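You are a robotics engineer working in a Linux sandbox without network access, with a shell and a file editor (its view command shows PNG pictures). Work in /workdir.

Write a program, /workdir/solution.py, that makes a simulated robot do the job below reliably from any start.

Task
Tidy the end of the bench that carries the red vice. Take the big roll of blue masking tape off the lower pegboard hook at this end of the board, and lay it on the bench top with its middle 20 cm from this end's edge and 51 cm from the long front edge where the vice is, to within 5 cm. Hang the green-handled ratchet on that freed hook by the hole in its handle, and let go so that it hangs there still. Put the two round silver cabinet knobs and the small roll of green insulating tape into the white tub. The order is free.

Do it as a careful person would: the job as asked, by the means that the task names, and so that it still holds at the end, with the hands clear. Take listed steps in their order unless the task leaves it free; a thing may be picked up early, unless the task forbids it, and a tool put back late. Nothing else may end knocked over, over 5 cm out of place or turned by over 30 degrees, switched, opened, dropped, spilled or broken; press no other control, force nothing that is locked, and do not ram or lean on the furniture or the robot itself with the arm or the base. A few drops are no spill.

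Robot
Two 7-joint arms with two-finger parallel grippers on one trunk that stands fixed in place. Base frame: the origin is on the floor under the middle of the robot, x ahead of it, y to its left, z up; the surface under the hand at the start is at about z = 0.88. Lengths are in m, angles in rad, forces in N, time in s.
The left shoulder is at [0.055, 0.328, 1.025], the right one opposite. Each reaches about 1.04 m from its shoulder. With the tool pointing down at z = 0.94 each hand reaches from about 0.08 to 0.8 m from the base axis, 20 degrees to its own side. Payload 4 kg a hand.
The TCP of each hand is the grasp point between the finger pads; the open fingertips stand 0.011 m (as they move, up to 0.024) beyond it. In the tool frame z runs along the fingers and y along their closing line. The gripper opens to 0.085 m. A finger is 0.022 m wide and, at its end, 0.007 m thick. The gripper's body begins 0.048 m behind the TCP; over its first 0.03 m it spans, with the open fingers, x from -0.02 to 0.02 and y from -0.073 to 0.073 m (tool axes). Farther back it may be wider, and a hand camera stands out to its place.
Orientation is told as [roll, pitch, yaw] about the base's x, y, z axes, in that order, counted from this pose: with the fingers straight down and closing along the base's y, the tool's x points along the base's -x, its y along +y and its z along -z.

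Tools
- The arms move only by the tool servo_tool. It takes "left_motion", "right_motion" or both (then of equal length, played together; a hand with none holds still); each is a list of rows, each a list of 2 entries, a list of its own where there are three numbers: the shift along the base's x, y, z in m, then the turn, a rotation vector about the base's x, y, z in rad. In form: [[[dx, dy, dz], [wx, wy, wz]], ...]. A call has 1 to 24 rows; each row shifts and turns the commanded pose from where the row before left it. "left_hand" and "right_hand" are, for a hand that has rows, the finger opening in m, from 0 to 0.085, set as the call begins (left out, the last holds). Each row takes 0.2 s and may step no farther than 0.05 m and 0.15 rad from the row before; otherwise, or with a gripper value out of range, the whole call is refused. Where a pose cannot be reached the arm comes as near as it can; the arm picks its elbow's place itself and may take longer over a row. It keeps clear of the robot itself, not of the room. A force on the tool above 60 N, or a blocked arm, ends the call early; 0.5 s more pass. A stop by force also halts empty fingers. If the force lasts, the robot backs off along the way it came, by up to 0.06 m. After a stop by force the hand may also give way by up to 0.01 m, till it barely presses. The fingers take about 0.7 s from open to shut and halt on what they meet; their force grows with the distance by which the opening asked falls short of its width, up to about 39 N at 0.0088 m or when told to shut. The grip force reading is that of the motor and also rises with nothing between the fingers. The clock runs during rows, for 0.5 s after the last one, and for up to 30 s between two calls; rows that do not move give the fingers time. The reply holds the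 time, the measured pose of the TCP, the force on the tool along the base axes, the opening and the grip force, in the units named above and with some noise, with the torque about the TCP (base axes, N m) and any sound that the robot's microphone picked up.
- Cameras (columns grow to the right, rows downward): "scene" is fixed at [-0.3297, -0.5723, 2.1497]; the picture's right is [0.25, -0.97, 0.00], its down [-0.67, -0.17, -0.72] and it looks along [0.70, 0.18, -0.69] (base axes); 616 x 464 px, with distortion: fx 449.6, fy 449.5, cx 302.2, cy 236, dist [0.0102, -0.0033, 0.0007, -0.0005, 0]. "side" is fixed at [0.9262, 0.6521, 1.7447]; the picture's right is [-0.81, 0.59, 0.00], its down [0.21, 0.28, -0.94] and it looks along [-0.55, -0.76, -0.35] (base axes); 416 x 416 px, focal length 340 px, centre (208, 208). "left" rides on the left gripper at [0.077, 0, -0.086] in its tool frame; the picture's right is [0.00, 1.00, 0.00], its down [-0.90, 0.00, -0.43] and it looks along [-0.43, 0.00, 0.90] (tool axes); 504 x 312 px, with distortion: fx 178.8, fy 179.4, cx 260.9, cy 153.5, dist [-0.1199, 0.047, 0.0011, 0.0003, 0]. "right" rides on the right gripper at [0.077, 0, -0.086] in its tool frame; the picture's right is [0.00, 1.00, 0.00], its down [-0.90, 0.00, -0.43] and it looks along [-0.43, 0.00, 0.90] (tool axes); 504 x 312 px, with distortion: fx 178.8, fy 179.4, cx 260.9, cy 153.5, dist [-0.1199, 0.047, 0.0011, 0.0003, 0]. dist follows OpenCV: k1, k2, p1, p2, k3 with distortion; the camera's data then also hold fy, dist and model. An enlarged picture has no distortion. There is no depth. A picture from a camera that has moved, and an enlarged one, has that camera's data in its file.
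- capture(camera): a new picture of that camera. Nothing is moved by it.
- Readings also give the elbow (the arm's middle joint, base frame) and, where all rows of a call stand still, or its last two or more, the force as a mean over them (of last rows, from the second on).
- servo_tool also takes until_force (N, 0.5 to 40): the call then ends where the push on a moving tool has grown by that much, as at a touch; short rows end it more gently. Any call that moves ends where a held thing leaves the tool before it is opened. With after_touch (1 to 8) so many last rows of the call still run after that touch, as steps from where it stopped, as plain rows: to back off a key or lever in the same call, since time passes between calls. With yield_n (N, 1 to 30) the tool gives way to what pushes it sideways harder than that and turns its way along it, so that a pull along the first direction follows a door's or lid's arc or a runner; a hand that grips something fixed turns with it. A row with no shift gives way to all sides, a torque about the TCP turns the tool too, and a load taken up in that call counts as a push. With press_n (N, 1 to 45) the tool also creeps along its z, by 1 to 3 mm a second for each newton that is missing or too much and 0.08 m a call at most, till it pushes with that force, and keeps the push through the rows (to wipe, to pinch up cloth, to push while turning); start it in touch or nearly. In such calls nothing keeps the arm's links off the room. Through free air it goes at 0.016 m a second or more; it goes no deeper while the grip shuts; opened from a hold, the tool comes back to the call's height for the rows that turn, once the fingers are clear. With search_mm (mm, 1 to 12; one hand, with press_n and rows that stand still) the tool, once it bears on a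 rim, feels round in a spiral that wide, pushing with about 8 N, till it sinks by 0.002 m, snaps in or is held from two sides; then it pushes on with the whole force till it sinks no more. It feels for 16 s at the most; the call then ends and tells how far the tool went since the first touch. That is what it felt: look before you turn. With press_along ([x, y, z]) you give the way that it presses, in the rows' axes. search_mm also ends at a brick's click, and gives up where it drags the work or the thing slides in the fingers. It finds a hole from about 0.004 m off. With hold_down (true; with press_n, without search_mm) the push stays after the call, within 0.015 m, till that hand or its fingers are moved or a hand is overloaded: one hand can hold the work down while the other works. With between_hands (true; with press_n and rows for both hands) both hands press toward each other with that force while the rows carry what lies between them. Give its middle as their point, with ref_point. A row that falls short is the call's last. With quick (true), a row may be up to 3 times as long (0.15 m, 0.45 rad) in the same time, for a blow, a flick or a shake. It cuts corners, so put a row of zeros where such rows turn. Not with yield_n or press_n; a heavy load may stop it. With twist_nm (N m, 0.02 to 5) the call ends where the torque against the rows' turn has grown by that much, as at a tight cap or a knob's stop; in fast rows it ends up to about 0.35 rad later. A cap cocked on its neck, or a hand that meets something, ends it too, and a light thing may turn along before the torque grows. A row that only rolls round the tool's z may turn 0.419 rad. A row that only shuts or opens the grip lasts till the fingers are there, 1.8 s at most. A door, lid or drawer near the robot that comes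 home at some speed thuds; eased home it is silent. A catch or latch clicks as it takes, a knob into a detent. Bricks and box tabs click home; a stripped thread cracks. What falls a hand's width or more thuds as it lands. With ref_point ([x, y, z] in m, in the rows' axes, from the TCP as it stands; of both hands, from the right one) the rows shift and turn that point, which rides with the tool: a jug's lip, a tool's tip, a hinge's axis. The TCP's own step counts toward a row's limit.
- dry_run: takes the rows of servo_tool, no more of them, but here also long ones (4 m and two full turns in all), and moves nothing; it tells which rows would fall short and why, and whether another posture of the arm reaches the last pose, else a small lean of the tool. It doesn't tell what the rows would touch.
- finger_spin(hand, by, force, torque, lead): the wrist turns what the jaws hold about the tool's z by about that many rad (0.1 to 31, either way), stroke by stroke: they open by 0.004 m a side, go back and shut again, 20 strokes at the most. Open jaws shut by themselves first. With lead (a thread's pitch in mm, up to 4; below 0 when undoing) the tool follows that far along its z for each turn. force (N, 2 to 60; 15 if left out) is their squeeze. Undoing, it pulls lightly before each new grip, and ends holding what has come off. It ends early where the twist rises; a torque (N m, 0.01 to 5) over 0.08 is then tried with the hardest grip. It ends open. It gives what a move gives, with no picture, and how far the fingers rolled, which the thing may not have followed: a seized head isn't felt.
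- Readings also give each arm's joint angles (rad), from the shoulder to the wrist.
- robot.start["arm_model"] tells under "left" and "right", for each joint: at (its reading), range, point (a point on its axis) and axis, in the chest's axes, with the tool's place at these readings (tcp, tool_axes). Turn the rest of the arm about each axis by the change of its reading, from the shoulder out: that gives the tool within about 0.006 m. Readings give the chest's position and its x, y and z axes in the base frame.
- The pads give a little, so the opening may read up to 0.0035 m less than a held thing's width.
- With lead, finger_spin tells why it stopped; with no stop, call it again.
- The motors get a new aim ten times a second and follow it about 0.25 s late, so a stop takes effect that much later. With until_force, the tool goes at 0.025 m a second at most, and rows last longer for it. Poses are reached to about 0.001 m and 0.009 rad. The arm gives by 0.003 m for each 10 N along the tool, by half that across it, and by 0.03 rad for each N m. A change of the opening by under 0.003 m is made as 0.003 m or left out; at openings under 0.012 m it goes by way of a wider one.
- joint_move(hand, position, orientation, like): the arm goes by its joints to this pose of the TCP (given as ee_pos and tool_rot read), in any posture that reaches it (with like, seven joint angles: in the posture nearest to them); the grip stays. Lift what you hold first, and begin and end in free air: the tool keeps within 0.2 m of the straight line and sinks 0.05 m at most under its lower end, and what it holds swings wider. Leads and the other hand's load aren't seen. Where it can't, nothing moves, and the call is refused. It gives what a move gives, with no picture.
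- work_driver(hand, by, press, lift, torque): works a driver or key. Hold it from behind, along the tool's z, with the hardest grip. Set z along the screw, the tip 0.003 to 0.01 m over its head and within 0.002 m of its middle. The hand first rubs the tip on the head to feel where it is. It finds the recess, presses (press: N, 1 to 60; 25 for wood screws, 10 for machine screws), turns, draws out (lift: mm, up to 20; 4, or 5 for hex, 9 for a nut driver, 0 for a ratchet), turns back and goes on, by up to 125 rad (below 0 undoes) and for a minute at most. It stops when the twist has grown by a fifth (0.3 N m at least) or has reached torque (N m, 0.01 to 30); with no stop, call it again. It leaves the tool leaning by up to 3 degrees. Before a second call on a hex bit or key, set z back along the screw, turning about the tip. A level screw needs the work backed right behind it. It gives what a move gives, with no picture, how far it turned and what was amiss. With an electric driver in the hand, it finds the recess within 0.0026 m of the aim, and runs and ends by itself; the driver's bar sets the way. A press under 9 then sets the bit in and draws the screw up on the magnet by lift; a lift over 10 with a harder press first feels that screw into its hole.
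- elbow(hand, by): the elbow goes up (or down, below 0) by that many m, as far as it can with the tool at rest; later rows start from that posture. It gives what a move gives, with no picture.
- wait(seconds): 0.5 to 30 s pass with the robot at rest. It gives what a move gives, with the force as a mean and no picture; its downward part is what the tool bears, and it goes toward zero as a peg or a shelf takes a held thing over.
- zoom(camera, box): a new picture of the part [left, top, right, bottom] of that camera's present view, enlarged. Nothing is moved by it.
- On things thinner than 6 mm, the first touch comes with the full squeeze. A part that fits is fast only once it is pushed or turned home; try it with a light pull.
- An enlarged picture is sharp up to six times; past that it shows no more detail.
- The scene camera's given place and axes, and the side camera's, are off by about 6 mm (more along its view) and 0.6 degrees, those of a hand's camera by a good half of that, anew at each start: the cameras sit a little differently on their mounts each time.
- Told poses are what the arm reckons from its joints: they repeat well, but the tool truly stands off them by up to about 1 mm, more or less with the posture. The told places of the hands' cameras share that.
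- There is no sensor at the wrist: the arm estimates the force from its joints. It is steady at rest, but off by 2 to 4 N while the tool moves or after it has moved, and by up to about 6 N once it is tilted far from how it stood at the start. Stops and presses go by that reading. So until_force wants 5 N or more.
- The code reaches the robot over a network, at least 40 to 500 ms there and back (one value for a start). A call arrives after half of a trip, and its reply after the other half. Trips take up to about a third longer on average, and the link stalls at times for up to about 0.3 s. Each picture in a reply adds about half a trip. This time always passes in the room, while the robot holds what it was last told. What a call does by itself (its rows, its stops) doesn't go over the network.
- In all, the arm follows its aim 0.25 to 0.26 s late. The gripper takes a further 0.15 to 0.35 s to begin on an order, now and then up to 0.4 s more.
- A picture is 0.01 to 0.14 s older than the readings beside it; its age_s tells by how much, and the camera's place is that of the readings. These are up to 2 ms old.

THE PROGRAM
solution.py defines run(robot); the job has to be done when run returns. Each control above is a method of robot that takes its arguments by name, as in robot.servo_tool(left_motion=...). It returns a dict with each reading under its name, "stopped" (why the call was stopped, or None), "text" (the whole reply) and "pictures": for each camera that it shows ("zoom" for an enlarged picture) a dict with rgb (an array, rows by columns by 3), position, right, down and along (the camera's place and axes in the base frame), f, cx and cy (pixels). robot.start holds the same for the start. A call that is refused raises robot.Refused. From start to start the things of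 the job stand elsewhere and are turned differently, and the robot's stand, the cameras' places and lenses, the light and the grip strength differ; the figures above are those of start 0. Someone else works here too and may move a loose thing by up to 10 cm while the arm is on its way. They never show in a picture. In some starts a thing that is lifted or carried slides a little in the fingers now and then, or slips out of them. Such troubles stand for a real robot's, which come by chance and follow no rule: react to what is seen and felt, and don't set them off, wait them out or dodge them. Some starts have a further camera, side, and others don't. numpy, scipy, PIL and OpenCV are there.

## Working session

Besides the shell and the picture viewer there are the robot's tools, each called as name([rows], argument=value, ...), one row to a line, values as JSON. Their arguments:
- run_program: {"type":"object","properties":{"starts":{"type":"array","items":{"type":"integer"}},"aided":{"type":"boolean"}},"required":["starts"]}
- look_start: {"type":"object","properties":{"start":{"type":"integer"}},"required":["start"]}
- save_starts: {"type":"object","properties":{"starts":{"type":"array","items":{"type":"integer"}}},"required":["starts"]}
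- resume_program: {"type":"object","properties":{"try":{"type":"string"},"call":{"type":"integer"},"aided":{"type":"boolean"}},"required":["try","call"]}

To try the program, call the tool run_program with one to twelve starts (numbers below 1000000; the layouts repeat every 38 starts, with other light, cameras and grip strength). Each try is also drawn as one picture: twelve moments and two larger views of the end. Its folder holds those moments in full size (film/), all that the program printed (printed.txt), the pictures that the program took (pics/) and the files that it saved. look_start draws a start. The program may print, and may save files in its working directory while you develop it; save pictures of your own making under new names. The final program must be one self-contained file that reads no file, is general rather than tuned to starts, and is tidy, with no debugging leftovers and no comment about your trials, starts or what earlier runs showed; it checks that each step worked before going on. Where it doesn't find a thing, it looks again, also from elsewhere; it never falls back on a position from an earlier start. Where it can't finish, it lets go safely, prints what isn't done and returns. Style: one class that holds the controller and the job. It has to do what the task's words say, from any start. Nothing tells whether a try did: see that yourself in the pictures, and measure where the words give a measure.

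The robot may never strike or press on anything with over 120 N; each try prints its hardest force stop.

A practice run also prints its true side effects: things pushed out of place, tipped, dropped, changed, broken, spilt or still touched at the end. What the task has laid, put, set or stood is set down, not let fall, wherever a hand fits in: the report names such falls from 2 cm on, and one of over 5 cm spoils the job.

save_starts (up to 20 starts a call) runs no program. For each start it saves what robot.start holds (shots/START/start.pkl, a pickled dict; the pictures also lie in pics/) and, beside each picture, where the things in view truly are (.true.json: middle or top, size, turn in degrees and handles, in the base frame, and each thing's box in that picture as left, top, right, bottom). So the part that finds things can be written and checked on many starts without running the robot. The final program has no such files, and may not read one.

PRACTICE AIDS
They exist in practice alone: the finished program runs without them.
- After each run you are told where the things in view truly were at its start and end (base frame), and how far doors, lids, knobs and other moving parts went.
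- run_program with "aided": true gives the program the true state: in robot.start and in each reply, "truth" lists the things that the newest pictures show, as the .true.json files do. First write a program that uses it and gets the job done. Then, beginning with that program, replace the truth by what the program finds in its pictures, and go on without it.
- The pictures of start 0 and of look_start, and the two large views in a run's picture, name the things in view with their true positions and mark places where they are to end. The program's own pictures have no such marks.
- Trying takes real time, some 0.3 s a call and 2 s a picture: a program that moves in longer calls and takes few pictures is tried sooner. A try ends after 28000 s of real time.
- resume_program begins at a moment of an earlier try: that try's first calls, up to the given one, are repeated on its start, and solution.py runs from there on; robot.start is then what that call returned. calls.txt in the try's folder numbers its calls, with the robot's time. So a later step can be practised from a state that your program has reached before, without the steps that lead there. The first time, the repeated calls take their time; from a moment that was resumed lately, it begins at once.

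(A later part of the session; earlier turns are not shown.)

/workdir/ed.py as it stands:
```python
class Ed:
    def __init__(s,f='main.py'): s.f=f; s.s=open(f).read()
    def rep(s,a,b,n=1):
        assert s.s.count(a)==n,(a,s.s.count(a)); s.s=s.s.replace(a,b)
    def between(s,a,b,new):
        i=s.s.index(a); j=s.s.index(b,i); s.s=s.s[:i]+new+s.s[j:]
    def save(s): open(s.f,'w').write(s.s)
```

View /workdir/runs/057_start200/film.png

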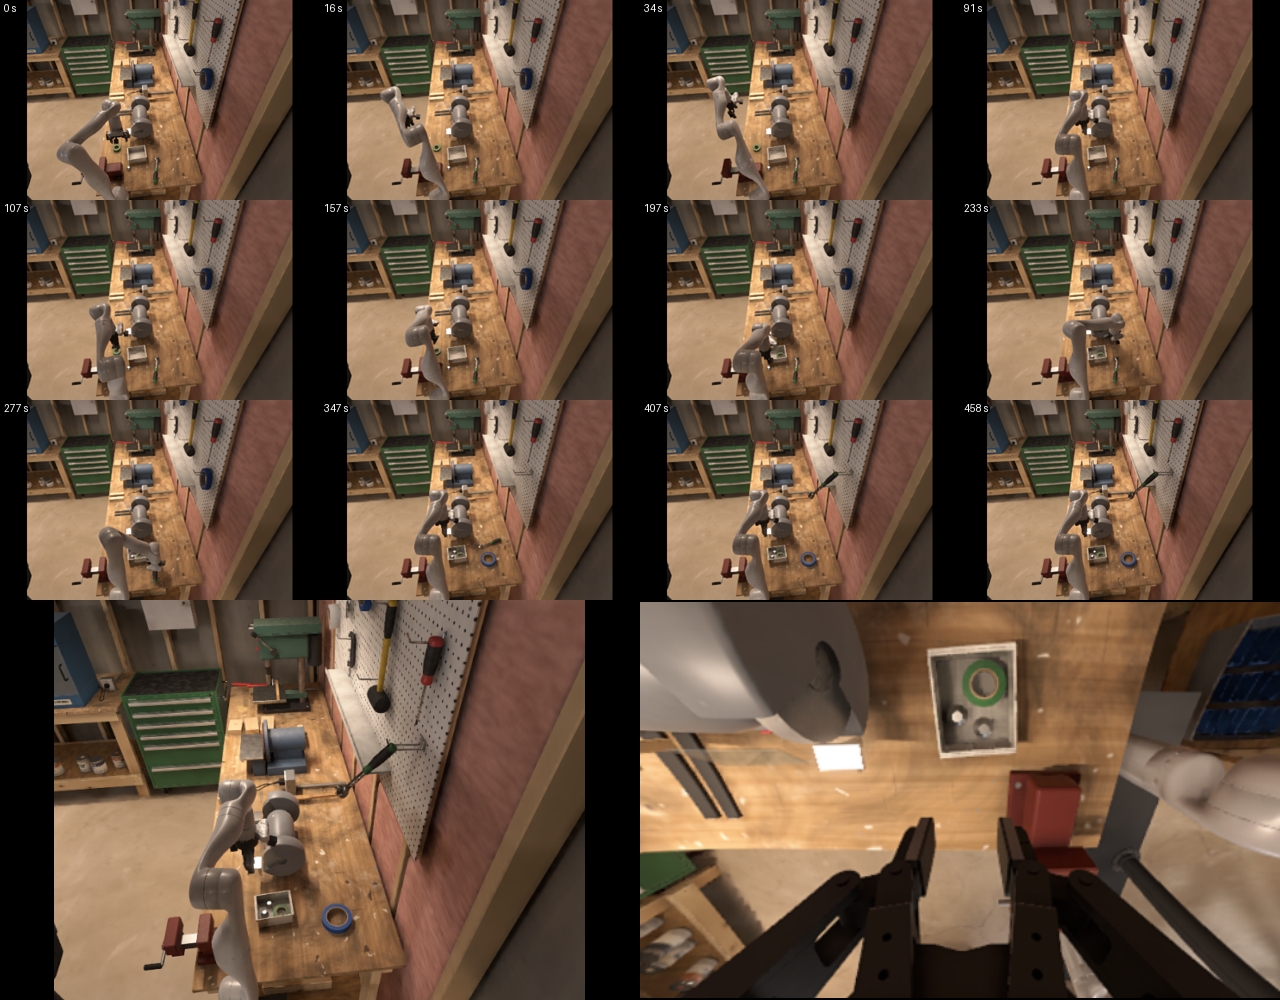

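View /workdir/runs/057_start205/film.png

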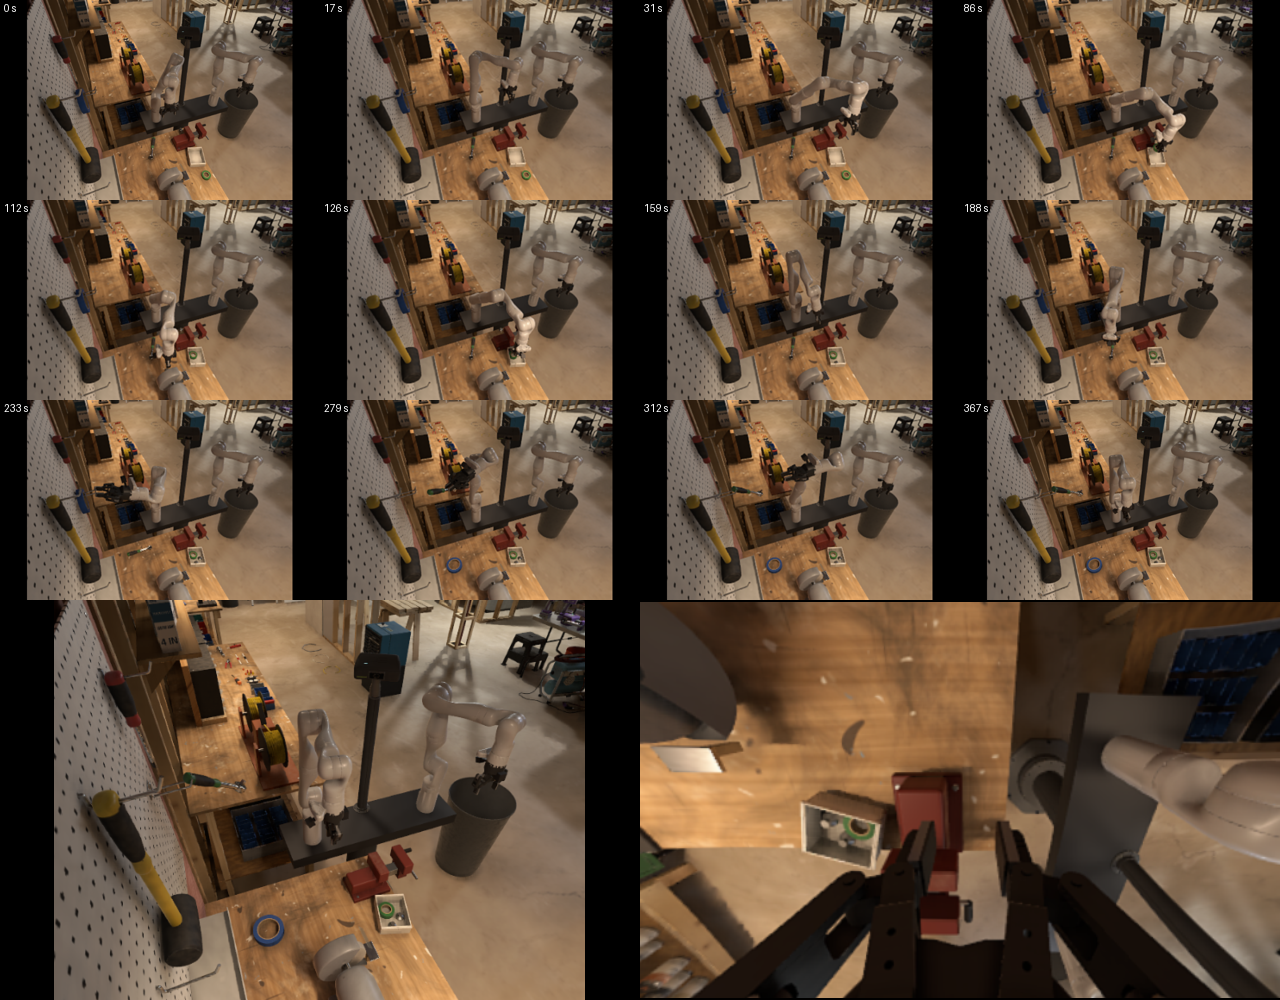

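View /workdir/runs/057_start210/film.png

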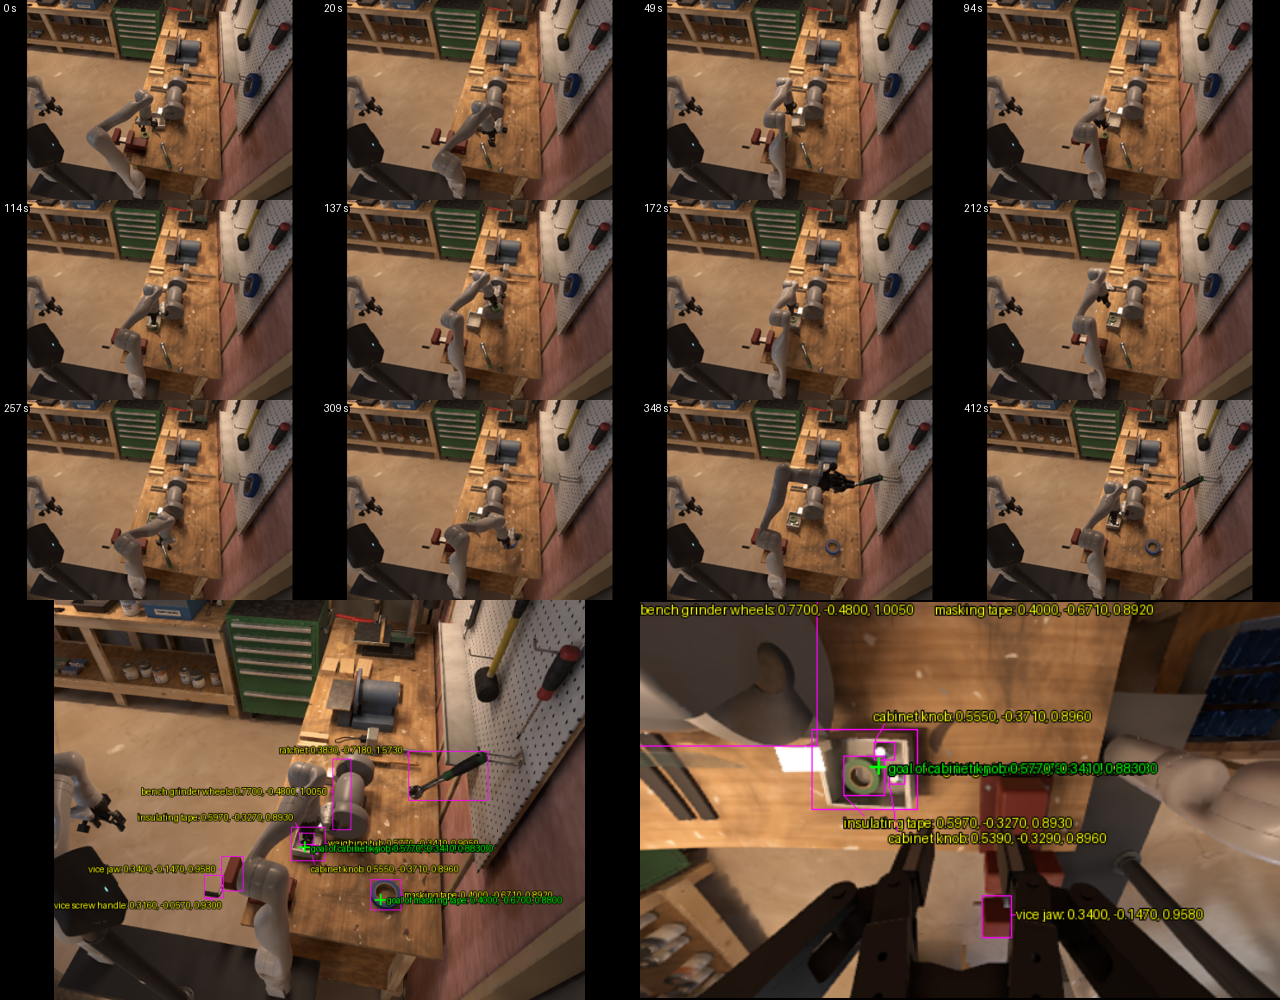

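```bash
cd /workdir && ls runs/039* runs/040* runs/041* | head -40; for r in 038 039 040; do echo "== $r"; cat runs/${r}_*/printed.txt | cut -c1-220 | head -70; done
```

```text
runs/039_start1:
calls.txt
dev.pkl
film.png
log.txt
printed.txt
solution.py

runs/040_start1:
calls.txt
dev.pkl
film.png
log.txt
printed.txt
solution.py

runs/041_start1:
calls.txt
dev.pkl
film.png
log.txt
printed.txt
solution.py
== 038
start v 0 F [ 0.4 -0.7  0.7] T [ 0.13  0.36 -0.19] h [  0.1  -5.7 -11.5] slope 53.1 side -1.0 w 0.0151
sw 0 sl 43 v 1 F [-5.3 -0.2  5.9] T [ 0.31  0.55 -0.1 ] h [ -0.   -6.7 -14.3] slope 43.8 side -0.4 w 0.0151
sw 12 sl 41 v 2 F [-4.1 -0.4  7.8] T [ 0.28  0.7  -0.25] h [ -0.3  -6.6 -14.3] slope 42.5 side -0.1 w 0.0151
sw 23 sl 39 v 3 F [-2.5 -0.3  7.6] T [ 0.11  0.35 -0.19] h [  0.1  -7.4 -14.7] slope 40.2 side -0.1 w 0.0151
sw 34 sl 41 v 4 F [-3.9 -1.3  5.2] T [ 0.22  0.29 -0.46] h [ -0.1  -6.6 -14.2] slope 41.8 side -0.2 w 0.0151
sw 45 sl 43 v 5 F [-6.  -1.2  4.5] T [ 0.39 -0.06 -0.46] h [  1.6  -8.2 -13.5] slope 43.3 side -0.3 w 0.0151
== 039
sl 43 v 0 F [-2.1 -0.8 -1.8] h [  0.   -6.9 -14.2] slope 42.5 side -0.2 sw 22.6 w 0.0151
sl 41 v 1 F [ 0.9 -2.6  0.9] h [ -0.   -7.2 -14.8] slope 40.4 side -0.4 sw 22.4 w 0.0151
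sl 40 v 2 F [ 1.6 -1.3  2.4] h [ -0.1  -7.1 -14.9] slope 39.6 side -0.2 sw 22.3 w 0.0151
sl 39 v 3 F [ 1.8 -1.4  3.9] h [  0.1  -7.9 -15. ] slope 39.4 side -0.2 sw 22.1 w 0.0151
sl 38 v 4 F [-1.1 -1.4  4.4] h [  0.2  -7.8 -15. ] slope 38.7 side -0.0 sw 22.3 w 0.0151
sl 37 v 5 F [-2.8 -3.3  7.8] h [  0.4  -7.5 -15.2] slope 38.1 side 0.1 sw 22.4 w 0.0151
sl 36 v 6 F [ 0.2 -2.7  9.7] h [  0.1  -7.4 -15.2] slope 37.3 side 0.2 sw 22.2 w 0.0157
sl 35 v 7 F [ 0.4 -1.6  9.7] h [  0.1  -7.4 -15.1] slope 36.5 side 0.1 sw 22.2 w 0.0157
sl 34 v 8 F [-2.4 -1.4 13.2] h [ -0.2  -6.9 -15.4] slope 35.9 side 0.3 sw 22.1 w 0.0157
sl 33 v 9 F [-4.8 -0.7 14.4] h [  0.2  -7.6 -15.3] slope 35.9 side 0.5 sw 22.4 w 0.0157
Traceback (most recent call last):
  File "solution.py", line 1184, in run
    try: (EXPERIMENT or Dev.work)(job)
         ~~~~~~~~~~~~~~~~~~~~~~~~^^^^^
  File "solution.py", line 1208, in EXPERIMENT
    j.follow([at(sl,22.5,0.001)] if sl<43 else way(j.aim,at(sl,22.5,0.001),step=0.01))
    ~~~~~~~~^^^^^^^^^^^^^^^^^^^^^^^^^^^^^^^^^^^^^^^^^^^^^^^^^^^^^^^^^^^^^^^^^^^^^^^^^^
  File "solution.py", line 1131, in follow
    try: return super().follow(poses, opening, touch)
                ~~~~~~~~~~~~~~^^^^^^^^^^^^^^^^^^^^^^^
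  File "solution.py", line 339, in follow
    raise RuntimeError(f'the arm was stopped: {stopped}' if stopped else 'the arm fell short')
RuntimeError: the arm fell short

== 040
42 v 1 F [-3.8  0.8  0.7] h [ -0.2  -6.9 -14.9] slope 41.4 side -0.3 sw 22.8 w 0.0151
sl 39.0 v 3 F [ 0.3 -0.1  4.6] h [  0.4  -8.3 -14.8] slope 39.5 side -0.0 sw 21.2 w 0.0151
sl 36.5 v 5 F [-1.9  0.9  9.6] h [  0.   -7.  -14.9] slope 37.5 side 0.1 sw 21.7 w 0.0151
sl 34.6 v 7 F [-5.   0.  11.3] h [  0.   -7.4 -15.3] slope 36.1 side 0.2 sw 21.9 w 0.0157
sl 33.2 v 9 F [-6.   0.3 17. ] h [ -0.4  -7.  -15.4] slope 35.9 side 0.6 sw 22.0 w 0.0157
sl 33.5 v 11 F [-5.1  0.5 14.6] h [  0.3  -7.6 -15. ] slope 35.9 side 0.5 sw 22.2 w 0.0157
sl 33.0 v 13 F [-4.7  0.6 16.3] h [ -0.2  -7.1 -15.4] slope 36.0 side 0.3 sw 22.1 w 0.0157
sl 33.1 v 15 F [-4.9  1.1 16.5] h [ -0.   -7.6 -15.1] slope 36.0 side 0.2 sw 21.9 w 0.0157
sl 33.3 v 17 F [-5.6 -1.  13. ] h [ -0.2  -6.9 -15.4] slope 36.0 side 0.1 sw 22.1 w 0.0157
sl 32.4 v 19 F [-5.7  0.9 18.3] h [ -0.2  -7.1 -15.4] slope 36.0 side 0.4 sw 22.2 w 0.0157
sl 33.1 v 21 F [-5.8 -0.1 15.5] h [ -0.1  -7.4 -15.3] slope 36.0 side 0.5 sw 22.0 w 0.0157
sl 32.9 v 23 F [-4.7 -0.6 17.1] h [ -0.   -7.6 -15.2] slope 36.3 side 0.5 sw 22.0 w 0.0157
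sl 33.2 v 25 F [-6.1 -0.1 14.8] h [ -0.1  -7.2 -15. ] slope 35.9 side 0.5 sw 21.8 w 0.0157
sl 32.9 v 27 F [-4.4  1.3 14.8] h [  0.1  -7.5 -15.2] slope 36.2 side 0.6 sw 21.9 w 0.0157
sl 32.5 v 29 F [-5.6 -0.4 15.4] h [  0.1  -7.6 -15.2] slope 36.3 side 0.6 sw 22.1 w 0.0157
sl 32.4 v 31 F [-5.7  0.3 16.6] h [  0.   -7.5 -15.3] slope 36.3 side 0.6 sw 22.2 w 0.0157
sl 32.5 v 33 F [-4.8 -0.3 15.6] h [ -0.1  -7.4 -15. ] slope 36.3 side 0.7 sw 22.2 w 0.0157
```

```bash
cd /workdir && ls -la --time-style=full-iso e*.py t*.py | cut -c24-; for f in e1.py e2.py e3.py e4.py; do echo "== $f"; cat $f | cut -c1-240 | head -60; done; cat mk.py
```

```text
t 1738 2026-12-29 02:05:09.580417297 +0000 e.py
t 6278 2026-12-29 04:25:04.986768489 +0000 e1.py
t 1202 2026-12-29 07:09:13.001889138 +0000 e2.py
t 1420 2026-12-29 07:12:10.038082187 +0000 e3.py
t 3667 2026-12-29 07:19:35.893918916 +0000 e4.py
t 2597 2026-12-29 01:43:05.593482596 +0000 e47.py
t 2713 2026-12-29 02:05:09.578175364 +0000 e48.py
t 1973 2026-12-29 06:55:18.721849254 +0000 e_tip.py
t 1414 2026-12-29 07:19:35.935175744 +0000 e_tip2.py
t  299 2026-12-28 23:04:43.000248105 +0000 ed.py
t  418 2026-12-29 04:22:33.829411114 +0000 t.py
t  962 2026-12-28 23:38:36.740156772 +0000 t1.py
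t  777 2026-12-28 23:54:14.856114642 +0000 t2.py
t  889 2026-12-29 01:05:59.223921338 +0000 t3.py
t 1012 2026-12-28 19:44:02.716521154 +0000 t4.py
t  748 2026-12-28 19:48:18.896777316 +0000 t5.py
t  711 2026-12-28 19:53:58.784762052 +0000 t6.py
t  296 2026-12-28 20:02:58.296037490 +0000 t7.py
t  958 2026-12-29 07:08:25.510146655 +0000 tipd.py
t 1313 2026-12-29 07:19:35.927683453 +0000 tipo.py
t 1178 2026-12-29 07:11:34.629895908 +0000 tipv.py
t 1975 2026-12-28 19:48:18.892777316 +0000 tools.py
t  874 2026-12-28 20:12:59.488710824 +0000 truth.py
== e1.py
from ed import Ed
e=Ed()
e.between('def ways_out(tool):','def elbow_up','''def ways_out(tool, kind):
    """(two shifts, cost) of the ways to leave a place: along the fingers, upward, or first along the ratchet."""
    back, level = -tool[:3, 2], np.cross(tool[:3, 1], UP)
    slides = [((side * level + 0.004 * UP, side * level + 0.1 * UP), 1) for side in (-0.05, 0.05) if kind == 'ratchet']
    return [((0.05 * back, 0.1 * back), 0), ((0.05 * UP, 0.1 * UP), 0.05), ((0.035 * back, 0.07 * back), 0.5), *slides]


''')
e.rep("'ratchet': (0.040, 0.009, 0.021, 0.032)}","'ratchet': (0.040, 0.009, 0.021, 0.038)}")
e.rep('''    def rank(self, options, hold, hand, obstacles, keep=12):
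        """(cost, place, way out) for the best of the options (place, cost) that the hand (opening, load) has room at.

        Ever fewer of them are checked ever more finely."""
        places, costs = zip(*options)
''','''    def rank(self, options, hold, opening, load, obstacles, keep=12):
        """(cost, place, way out) for the best of the options (place, cost) that the hand and its load have room at.

        Ever fewer of them are checked ever more finely."""
        places, costs = zip(*options)
        hand = opening, (load, hold) if load else None
''')
e.rep("for out, extra in ways_out(tools[i]) if","for out, extra in ways_out(tools[i], load) if")
e.rep("self.rank(options, HANGING_HOLD, (OPENINGS[kind][0], (kind, HANGING_HOLD)), obstacles, 60)","self.rank(options, HANGING_HOLD, OPENINGS[kind][0], kind, obstacles, 60)")
e.rep("self.rank(options, hold, (OPENINGS[kind][3], (kind, hold)), self.obstacles(source, inside))","self.rank(options, hold, OPENINGS[kind][3], kind, self.obstacles(source, inside))")
e.rep("self.rank(options, hold, (OPENINGS[kind][0], (kind, hold) if free else None), obstacles)","self.rank(options, hold, OPENINGS[kind][0], kind if free else None, obstacles)")
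e.rep('''        columns = apply(tub, [[(s.real, s.imag, z) for z in np.arange(0.05, 0.25, 0.01)] for s in spots]) - self.corner
        room = np.min([distance(columns, solid).min(1) for solid in FURNITURE], axis=0)
        overhung = np.minimum(3, np.exp((0.015 - room) / 0.012))
''','''        overhung = self.overhang(tub)
''')
e.rep('''        spots = 0.005 * (np.arange(-8, 9)[:, None] + 1j * np.arange(-6, 7)).ravel()
''','')
e.rep("discs = spots[:, None, None]","discs = TUB_SPOTS[:, None, None]")
e.rep('''            return [(costs[i], min(sum(choice[:2]) for choice in choices(things[1:], filled + [(things[0], spots[i])], 16))
                     if things[1:] else 0, spots[i]) for i in np.argsort(costs)[:count]]
''','''            for i in np.argsort(costs)[:count]:
                later = choices(things[1:], filled + [(things[0], TUB_SPOTS[i])], 16) if things[1:] else []
                yield costs[i], min((own + rest for own, rest, _ in later), default=0), TUB_SPOTS[i]
''')
e.rep("TUB_FLOOR = 0.003\n","TUB_FLOOR = 0.003\nTUB_SPOTS = 0.005 * (np.arange(-8, 9)[:, None] + 1j * np.arange(-6, 7)).ravel()\n")
e.rep('''    def tub_places(self, kind):''','''    def overhang(self, tub):
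        """How closely the furniture hangs over each spot of the tub."""
        columns = [[(spot.real, spot.imag, z) for z in np.arange(0.05, 0.25, 0.01)] for spot in TUB_SPOTS]
        room = np.min([distance(apply(tub, columns) - self.corner, solid).min(1) for solid in FURNITURE], axis=0)
        return np.minimum(3, np.exp((0.015 - room) / 0.012))

    def open_side(self):
        """Where the tub stands under the furniture: a frame inside it that faces the wall to draw it out by."""
        if self.tub_drawn or not self.places('tub') or len(self.in_tub) == 3:
            return None
        tub = self.the('tub')
        best = (self.overhang(tub).mean() - 0.4, None)
        for side, inset in zip(self.turned(tub, 4), (0.037, 0.027) * 2):
            drawn = pose(0.04 * side[:3, 0]) @ tub
            room = gaps(drawn[None], skin(SOLIDS['tub'], 0.008), self.obstacles(tub)).min()
            option = (self.overhang(drawn).mean() + 0.2 * crowding(room), side @ pose((inset, 0, 0.015)))
            best = min(best, option, key=lambda choice: choice[0])
        return best[1]
== e2.py
from ed import Ed
e=Ed()
e.rep("""    'tub': [('box', (-0.069, -0.055, 0), (0.069, 0.055, 0.05))],
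""","""    'fallen knob': [('z', (-0.016, -0.016, 0), (0.016, 0.016, 0.03))],
    'tub': [('box', (-0.069, -0.055, 0), (0.069, 0.055, 0.05))],
""")
e.rep("""    'tub': [('pale', 0.05, 0.7,""","""    'fallen knob': [('grey', 0.028, 0.45, 'bar', (-0.003, 0.006, 0.011)),
                    ('grey', 0.016, 0.3, 'bar', (-0.015, -0.006, 0.005)),
                    ('grey', 0.014, -0.2, 'bar', (0.009, 0.015, 0.01)),
                    ('grey', 0.006, -0.5, 'band', (0.019, 0.024)),
                    ('light', 0.012, -0.4, 'band', (0, 0.016)),
                    ('light', 0.006, 0.4, 'band', (0.019, 0.024)),
                    ('edge', 0.012, 0.3, 'sides', (-0.015, -0.006, 0.007)),
                    ('edge', 0.015, 0.2, 'circle', (0.001, 0.016))],
    'tub': [('pale', 0.05, 0.7,""")
e.rep("""    if name == 'edge':
        slope =""","""    if name == 'light':
        return g
    if name == 'edge':
        slope =""")
e.rep("'knob': 0.025, 'tub': 0.096","'knob': 0.025, 'fallen knob': 0.025, 'tub': 0.096")
e.rep("SYMMETRY = {'tub'","SYMMETRY = {'fallen knob': 2 * np.pi, 'tub'")
e.save()
== e3.py
from ed import Ed
e=Ed()
e.between("    'fallen knob': [('grey', 0.028","    'tub': [('pale'","""    'fallen knob': [('parallax', 0, 0.6, 'band', (0, 0.017)),
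                    ('parallax', 0, -0.5, 'band', (0.025, 0.031)),
                    ('grey', 0.025, 0.25, 'band', (0, 0.01)),
                    ('shade', 0.012, 0.25, 'band', (0, 0.016)),
                    ('shade', 0.006, -0.15, 'band', (0.019, 0.024)),
                    ('edge', 0.014, 0.4, 'circle', (0, 0.0158))],
""")
e.rep("SYMMETRY = {'fallen knob': 2 * np.pi, 'tub'","SYMMETRY = {'tub'")
e.rep("'fallen knob': 0.025, 'tub': 0.096","'fallen knob': 0.032, 'tub': 0.096")
e.rep("""    if name == 'shade':
""","""    if name == 'parallax':
        detail = b - cv2.GaussianBlur(b, (0, 0), 0.008 / cell)
        return detail + 1j * detail ** 2
    if name == 'shade':
""")
e.rep('''    """How well each cell of a map of log colours shows the cue; edges carry twice their direction."""
''','''    """How well each cell of a map of log colours shows the cue.

    Edges carry twice their direction; parallax gives a value and its square, for their spread between views."""
''')
e.rep("""                    kernel = kernel * np.exp(2j * angle)
""","""                    kernel = kernel * np.exp(2j * angle)
                elif name == 'parallax':
                    mean = ramp(np.sqrt(abs(mean.imag - mean.real ** 2)), 0.04, 0.12)
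""")
e.save()
== e4.py
from ed import Ed
e=Ed()
e.rep("CLOSE_MATCH = {'tape': 0.45, 'roll': 0.45, 'knob': 0.45, 'tub'","CLOSE_MATCH = {'tape': 0.45, 'roll': 0.45, 'knob': 0.45, 'fallen knob': 0.25, 'tub'")
e.rep("\nMATCH = {'tape': 0.5, 'roll': 0.5, 'knob': 0.55, 'tub'","\nMATCH = {'tape': 0.5, 'roll': 0.5, 'knob': 0.58, 'fallen knob': 0.62, 'tub'")
e.rep("""            'knob': (0.041, 0.026, 0.036, 0.037), 'ratchet': (0.040, 0.009, 0.021, 0.038)}
""","""            'knob': (0.041, 0.026, 0.036, 0.037), 'fallen knob': (0.050, 0.020, 0.036, 0.037),
            'ratchet': (0.040, 0.009, 0.021, 0.038)}


def sort_of(kind):
    \"\"\"A fallen knob looks different, but counts as a knob.\"\"\"
    return kind.split()[-1]
""")
e.rep("    def find_things(self, views):","    def find_things(self, views, kinds):")
e.rep("pose(self.corner + (0.33, -0.34, 0)), (0.34, 0.35)","pose(self.corner + (0.342, -0.35, 0)), (0.33, 0.34)")
e.rep("""        for kind in COUNTS:
            angles""","""        for kind in kinds:
            sort = sort_of(kind)
            angles""")
e.rep("""            cell = 0.002 if kind == 'knob' else 0.004
            rough = self.match(views, kind, middle, span, cell, angles, 8 if kind == 'knob' else 2)
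""","""            cell, count = (0.002, 10) if sort == 'knob' else (0.004, 2)
            rough = self.match(views, kind, middle, span, cell, angles, count)
""")
e.rep("""                if score > MATCH[kind] + 0.1 and not self.missing(kind):
                    self.forget(kind)
                if score > MATCH[kind] and self.missing(kind):
""","""                if score > MATCH[kind] + 0.1 and not self.missing(sort):
                    self.forget(sort)
                if score > MATCH[kind] and self.missing(sort):
""")
e.rep("""        for stations in (STATIONS, MORE_STATIONS):
""","""        for stations, kinds in ((STATIONS, COUNTS), (MORE_STATIONS, [*COUNTS, 'fallen knob'])):
""")
e.rep("self.find_things(views)\n","self.find_things(views, kinds)\n")
e.rep("return [place for other, place in self.things if other == kind]","return [place for other, place in self.things if sort_of(other) == kind]")
e.rep("            self.held = (kind, hold)\n            return","            self.held = (sort_of(kind), hold)\n            return")
e.rep("""        picks = [self.plan_pick(kind, place, hold) for hold in holds]
""","""        found_as = next(other for other, at in self.things if at is place)
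        picks = [self.plan_pick(found_as, place, hold) for hold in holds]
""")
e.rep("self.pick(kind, place, holds[best], *picks[best][0][1:])","self.pick(found_as, place, holds[best], *picks[best][0][1:])")
e.rep("'knob': ((0, 0.2, -0.2, 0.4, -0.4, 0.6, -0.6), 0.032","'knob': ((0, 0.2, -0.2, 0.4, -0.4), 0.032")
e.rep("""            for kind, span in (('tape', (0.034, 0.024)), ('knob', (0.048, 0.038))):
""","""            for kind, span in (('tape', (0.034, 0.024)), ('knob', (0.048, 0.038)), ('fallen knob', (0.048, 0.038))):
""")
e.rep("""                    if new and score > MATCH[kind] and self.missing(kind):
                        self.in_tub.append((kind, spot))
""","""                    if new and score > MATCH[kind] and self.missing(sort_of(kind)):
                        self.in_tub.append((sort_of(kind), spot))
""")
e.save()
e=Ed('dev.py')
e.rep("def find_things(self, views):","def find_things(self, views, kinds):"); e.rep("super().find_things(views)","super().find_things(views, kinds)"); e.rep("if kk == k][:3]) for k in COUNTS])","if kk == k][:3]) for k in kinds])")
e.rep("for k, r in out[1:]],","for k, r in out[-3:]],")
e.save()
e=Ed('tipo.py'); e.rep("j.find_things(V)","j.find_things(V,COUNTS)"); e.save()
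# mk.py [run_dir state_index|-] [experiment.py]  -> solution.py
import sys,pickle
src=open('main.py').read()+open('dev.py').read()
a=sys.argv[1:]
if a and a[0].startswith('runs'):
    d=pickle.load(open(a[0]+'/dev.pkl','rb'))
    if len(a)<2: print([(i,s[0],s[1]) for i,s in enumerate(d['states'])]); sys.exit()
    name,t,st=d['states'][int(a[1])]
    calls=[l.split() for l in open(a[0]+'/calls.txt') if l[0].isdigit()]
    print('state',name,t,'-> call',[c[0] for c in calls if float(c[1])<=t+0.25][-1])
    src+='\nSTATE=%r\n'%pickle.dumps(st).hex(); a=a[2:]
for f in a: src+='\n'+open(f).read()
open('solution.py','w').write(src)
```

```bash
cd /workdir && for r in 039 040 041; do echo "== $r"; sed -n '/^STATE=/,$p' runs/${r}_start1/solution.py | tail -n +2 | cut -c1-260; done; cat runs/041_start1/printed.txt | cut -c1-160 | head -30; tail -3 runs/040_start1/calls.txt | cut -c1-200; grep -n "mv" runs/040_start1/log.txt | tail -8 | cut -c1-220
```

```text
== 039

def EXPERIMENT(j):
    j.reading=j.robot.wait(seconds=0.5); j.aim=j.tool()
    top=j.tip[:3,3]; corner=(j.tip@pose((0,-0.0195,0)))[:3,3]
    def at(slope,swing,ahead=0.0,out=0.0):
        s=np.radians(slope); ax=np.array([0,np.cos(s),np.sin(s)]); x=np.array([0,np.sin(s),-np.cos(s)])
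        C=corner+(out-0.002)*x+ax*((slope-35)*0.00038-ahead)
        F=np.eye(4); F[:3,0]=x; F[:3,2]=ax; F[:3,1]=np.cross(ax,x); F[:3,3]=C
        return F@pose(turn=(0,0,np.radians(swing)))@inv(HOLE)@hold
    def rep(tag,look=True):
        j.reading=j.robot.wait(seconds=0.5); r=j.reading
        try: j.find_hole()
        except RuntimeError: print('nohole')
        R=j.tool()@inv(j.held[1]); h=(R@HOLE)[:3,3]; F=np.array(r['right_contact_force'])-(0,1.5,-3.8)
        print(tag,'v',len(j.views)-1,'F',(F@R[:3,:3]).round(1),'h',((h-top)*1000).round(1),'slope %.1f'%np.degrees(np.arctan2(R[2,2],R[1,2])),'side %.1f'%np.degrees(R[0,2]),'sw %.1f'%np.degrees(np.arcsin(-R[0,0])),'w',r['right_opening'])
        return F@R[:3,2]
    hold=j.held[1]
    j.move(at(51,5),at(51,22.5),step=0.02)
    for sl in (43,41,40,39,38,37,36,35,34,33,31,28,24):
        j.follow([at(sl,22.5,0.001)] if sl<43 else way(j.aim,at(sl,22.5,0.001),step=0.01))
        j.follow([at(sl,22.5+4*np.sin(i*np.pi/6),0.001+0.003*np.sin(i*np.pi/24),0.0012*np.sin(i*np.pi/4)) for i in range(1,25)])
        if rep('sl %d'%sl)>17: break
== 040

def EXPERIMENT(j):
    j.reading=j.robot.wait(seconds=0.5); j.aim=j.tool()
    top=j.tip[:3,3]; corner=(j.tip@pose((0,-0.0195,0)))[:3,3]
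    def raw(poses):
        part=[j.aim]+poses
        rows = [[(b - a)[:3, 3].tolist(), turn_between(a, b).tolist()] for a, b in zip(part, part[1:])]
        t=j.reading['clock']; j.reading=j.robot.servo_tool(right_motion=rows); j.aim=poses[-1]
        if j.reading['stopped'] or j.reading['clock']-t<0.2*len(poses): print('ST',j.reading['stopped'],j.reading['clock']-t); j.aim=j.tool()
    def at(slope,swing,ahead=0.0,out=0.0):
        s=np.radians(slope); ax=np.array([0,np.cos(s),np.sin(s)]); x=np.array([0,np.sin(s),-np.cos(s)])
        C=corner+(out-0.002)*x+ax*((slope-35)*0.00038-ahead)
        F=np.eye(4); F[:3,0]=x; F[:3,2]=ax; F[:3,1]=np.cross(ax,x); F[:3,3]=C
        return F@pose(turn=(0,0,np.radians(swing)))@inv(HOLE)@hold
    def rep(tag,look=True):
        j.reading=j.robot.wait(seconds=0.5); r=j.reading
        try: j.find_hole()
        except RuntimeError: print('nohole')
        R=j.tool()@inv(j.held[1]); h=(R@HOLE)[:3,3]; F=np.array(r['right_contact_force'])-(0,1.5,-3.8)
        j.look(R[:3,3],2)
        print(tag,'v',len(j.views)-1,'F',(F@R[:3,:3]).round(1),'h',((h-top)*1000).round(1),'slope %.1f'%np.degrees(np.arctan2(R[2,2],R[1,2])),'side %.1f'%np.degrees(R[0,2]),'sw %.1f'%np.degrees(np.arcsin(-R[0,0])),'w',r['right_opening'])
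        return F@R[:3,2],np.degrees(np.arctan2(R[2,2],R[1,2]))
    hold=j.held[1]
    j.move(at(51,5),at(51,22.5),step=0.02); j.move(at(42,22.5,0.001),step=0.01); f,s=rep('42'); sl=39
    for k in range(16):
        raw([at(sl,22.5,0.001)])
        raw([at(sl,22.5+7*np.sin(i*np.pi/4),0.001+0.002*np.sin(i*np.pi/24),0.0012*np.sin(i*np.pi/3)) for i in range(1,25)])
        f,s=rep('sl %.1f'%sl)
        if s<27: break
        sl-=np.clip((16-f)*0.3,-1,2.5)
== 041

def EXPERIMENT(j):
    j.reading=j.robot.wait(seconds=0.5); j.aim=j.tool()
    top=j.tip[:3,3]; corner=(j.tip@pose((0,-0.0195,0)))[:3,3]
    def raw(poses):
        part=[j.aim]+poses
        rows = [[(b - a)[:3, 3].tolist(), turn_between(a, b).tolist()] for a, b in zip(part, part[1:])]
        t=j.reading['clock']; j.reading=j.robot.servo_tool(right_motion=rows); j.aim=poses[-1]
        if j.reading['stopped'] or j.reading['clock']-t<0.2*len(poses): print('ST',j.reading['stopped'],j.reading['clock']-t); j.aim=j.tool()
    def at(slope,swing,ahead=0.0,out=0.0):
        s=np.radians(slope); ax=np.array([0,np.cos(s),np.sin(s)]); x=np.array([0,np.sin(s),-np.cos(s)])
        C=corner+(out-0.002)*x+ax*((slope-35)*0.00038-ahead)
        F=np.eye(4); F[:3,0]=x; F[:3,2]=ax; F[:3,1]=np.cross(ax,x); F[:3,3]=C
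        return F@pose(turn=(0,0,np.radians(swing)))@inv(HOLE)@hold
    def rep(tag,look=True):
        j.reading=j.robot.wait(seconds=0.5); r=j.reading
        try: j.find_hole()
        except RuntimeError: print('nohole')
        R=j.tool()@inv(j.held[1]); h=(R@HOLE)[:3,3]; F=np.array(r['right_contact_force'])-(0,1.5,-3.8)
        print(tag,'v',len(j.views)-1,'F',(F@R[:3,:3]).round(1),'h',((h-top)*1000).round(1),'slope %.1f'%np.degrees(np.arctan2(R[2,2],R[1,2])),'side %.1f'%np.degrees(R[0,2]),'sw %.1f'%np.degrees(np.arcsin(-R[0,0])),'w',r['right_opening'])
        return F@R[:3,2],np.degrees(np.arctan2(R[2,2],R[1,2]))
    hold=j.held[1]
    j.move(at(51,5),at(51,22.5),step=0.02); j.move(at(42,22.5,0.001),step=0.01); f,s=rep('42'); sl=39
    for k in range(14):
        for _ in range(2):
            raw([at(s+o,22.5,0.001) for _ in range(6) for o in (-1.5,-4,-1.5,1)])
        j.move(at(s-0.5,22.5,0.001))
        f,s2=rep('s %.1f'%s)
        s=s2 if f>1.5 else s2-1
        if s<27: break
42 v 0 F [-3.8  0.8  0.7] h [ -0.2  -6.9 -14.9] slope 41.4 side -0.3 sw 22.8 w 0.0151
s 41.4 v 1 F [-1.4 -1.1  6.2] h [  0.3  -6.5 -14.4] slope 41.1 side -0.4 sw 22.5 w 0.0151
s 41.1 v 2 F [-2.1 -0.5  4.4] h [  0.2  -6.4 -14.2] slope 40.9 side -0.2 sw 22.7 w 0.0157
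s 40.9 v 3 F [-0.3 -0.3  1.8] h [ -0.   -7.5 -14.5] slope 39.5 side -0.4 sw 22.5 w 0.0157
s 39.5 v 4 F [-0.3 -2.1  4.2] h [  0.1  -6.3 -14.6] slope 39.2 side -0.4 sw 22.6 w 0.0157
s 39.2 v 5 F [-1.3 -2.4  3.6] h [  0.1  -7.  -14.4] slope 38.9 side -0.4 sw 22.6 w 0.0157
s 38.9 v 6 F [-1.6 -0.9 -3.2] h [ -0.1  -7.1 -14.9] slope 37.5 side -0.4 sw 22.6 w 0.0157
s 36.5 v 7 F [-1.9 -2.2  5.4] h [ -0.1  -7.2 -15.3] slope 36.7 side -0.1 sw 22.5 w 0.0157
s 36.7 v 8 F [-0.9 -2.6  6.5] h [  0.1  -7.4 -15.2] slope 36.6 side -0.1 sw 22.6 w 0.0157
s 36.6 v 9 F [ 0.3 -3.1  4.9] h [ -0.   -7.2 -15.3] slope 36.7 side -0.2 sw 22.6 w 0.0157
s 36.7 v 10 F [ 0.4 -1.8  4.2] h [ -0.   -7.1 -15.2] slope 36.7 side -0.2 sw 22.6 w 0.0157
s 36.7 v 11 F [-0.7 -2.3  4. ] h [ -0.2  -7.6 -14.8] slope 36.8 side -0.2 sw 22.4 w 0.0157
s 36.8 v 12 F [-1.  -1.8  3.5] h [ -0.2  -7.3 -14.8] slope 36.7 side -0.1 sw 22.4 w 0.0157
s 36.7 v 13 F [-0.4 -3.5  4.4] h [ -0.1  -7.4 -14.9] slope 36.8 side -0.0 sw 22.4 w 0.0157
s 36.8 v 14 F [-0.8 -2.5  4.5] h [  0.   -7.4 -14.8] slope 36.6 side -0.1 sw 22.6 w 0.0157
203 399.3 s wait
204 399.5 s zoom
205 400.2 s zoom
1:  mv t=261.5 (0.3403 -0.6255 1.5698) hlb [-73.0, 91.0, -13.0] err [ 0.2  0.  -0. ] w 0.0151 F [1.6, 1.6, -2.3] q [0.3, -0.2, 0.2, 1.4, 1.5, 1.4, -0.9] el 1.43  
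2:  mv t=262.9 (0.3394 -0.6404 1.5515) hlb [-75.0, 100.0, -16.0] err [-0.7 -0.9  0.8] w 0.0151 F [0.8, 0.2, -1.1] q [0.2, -0.3, 0.2, 1.6, 1.7, 1.3, -1.1] el 1.43  
```

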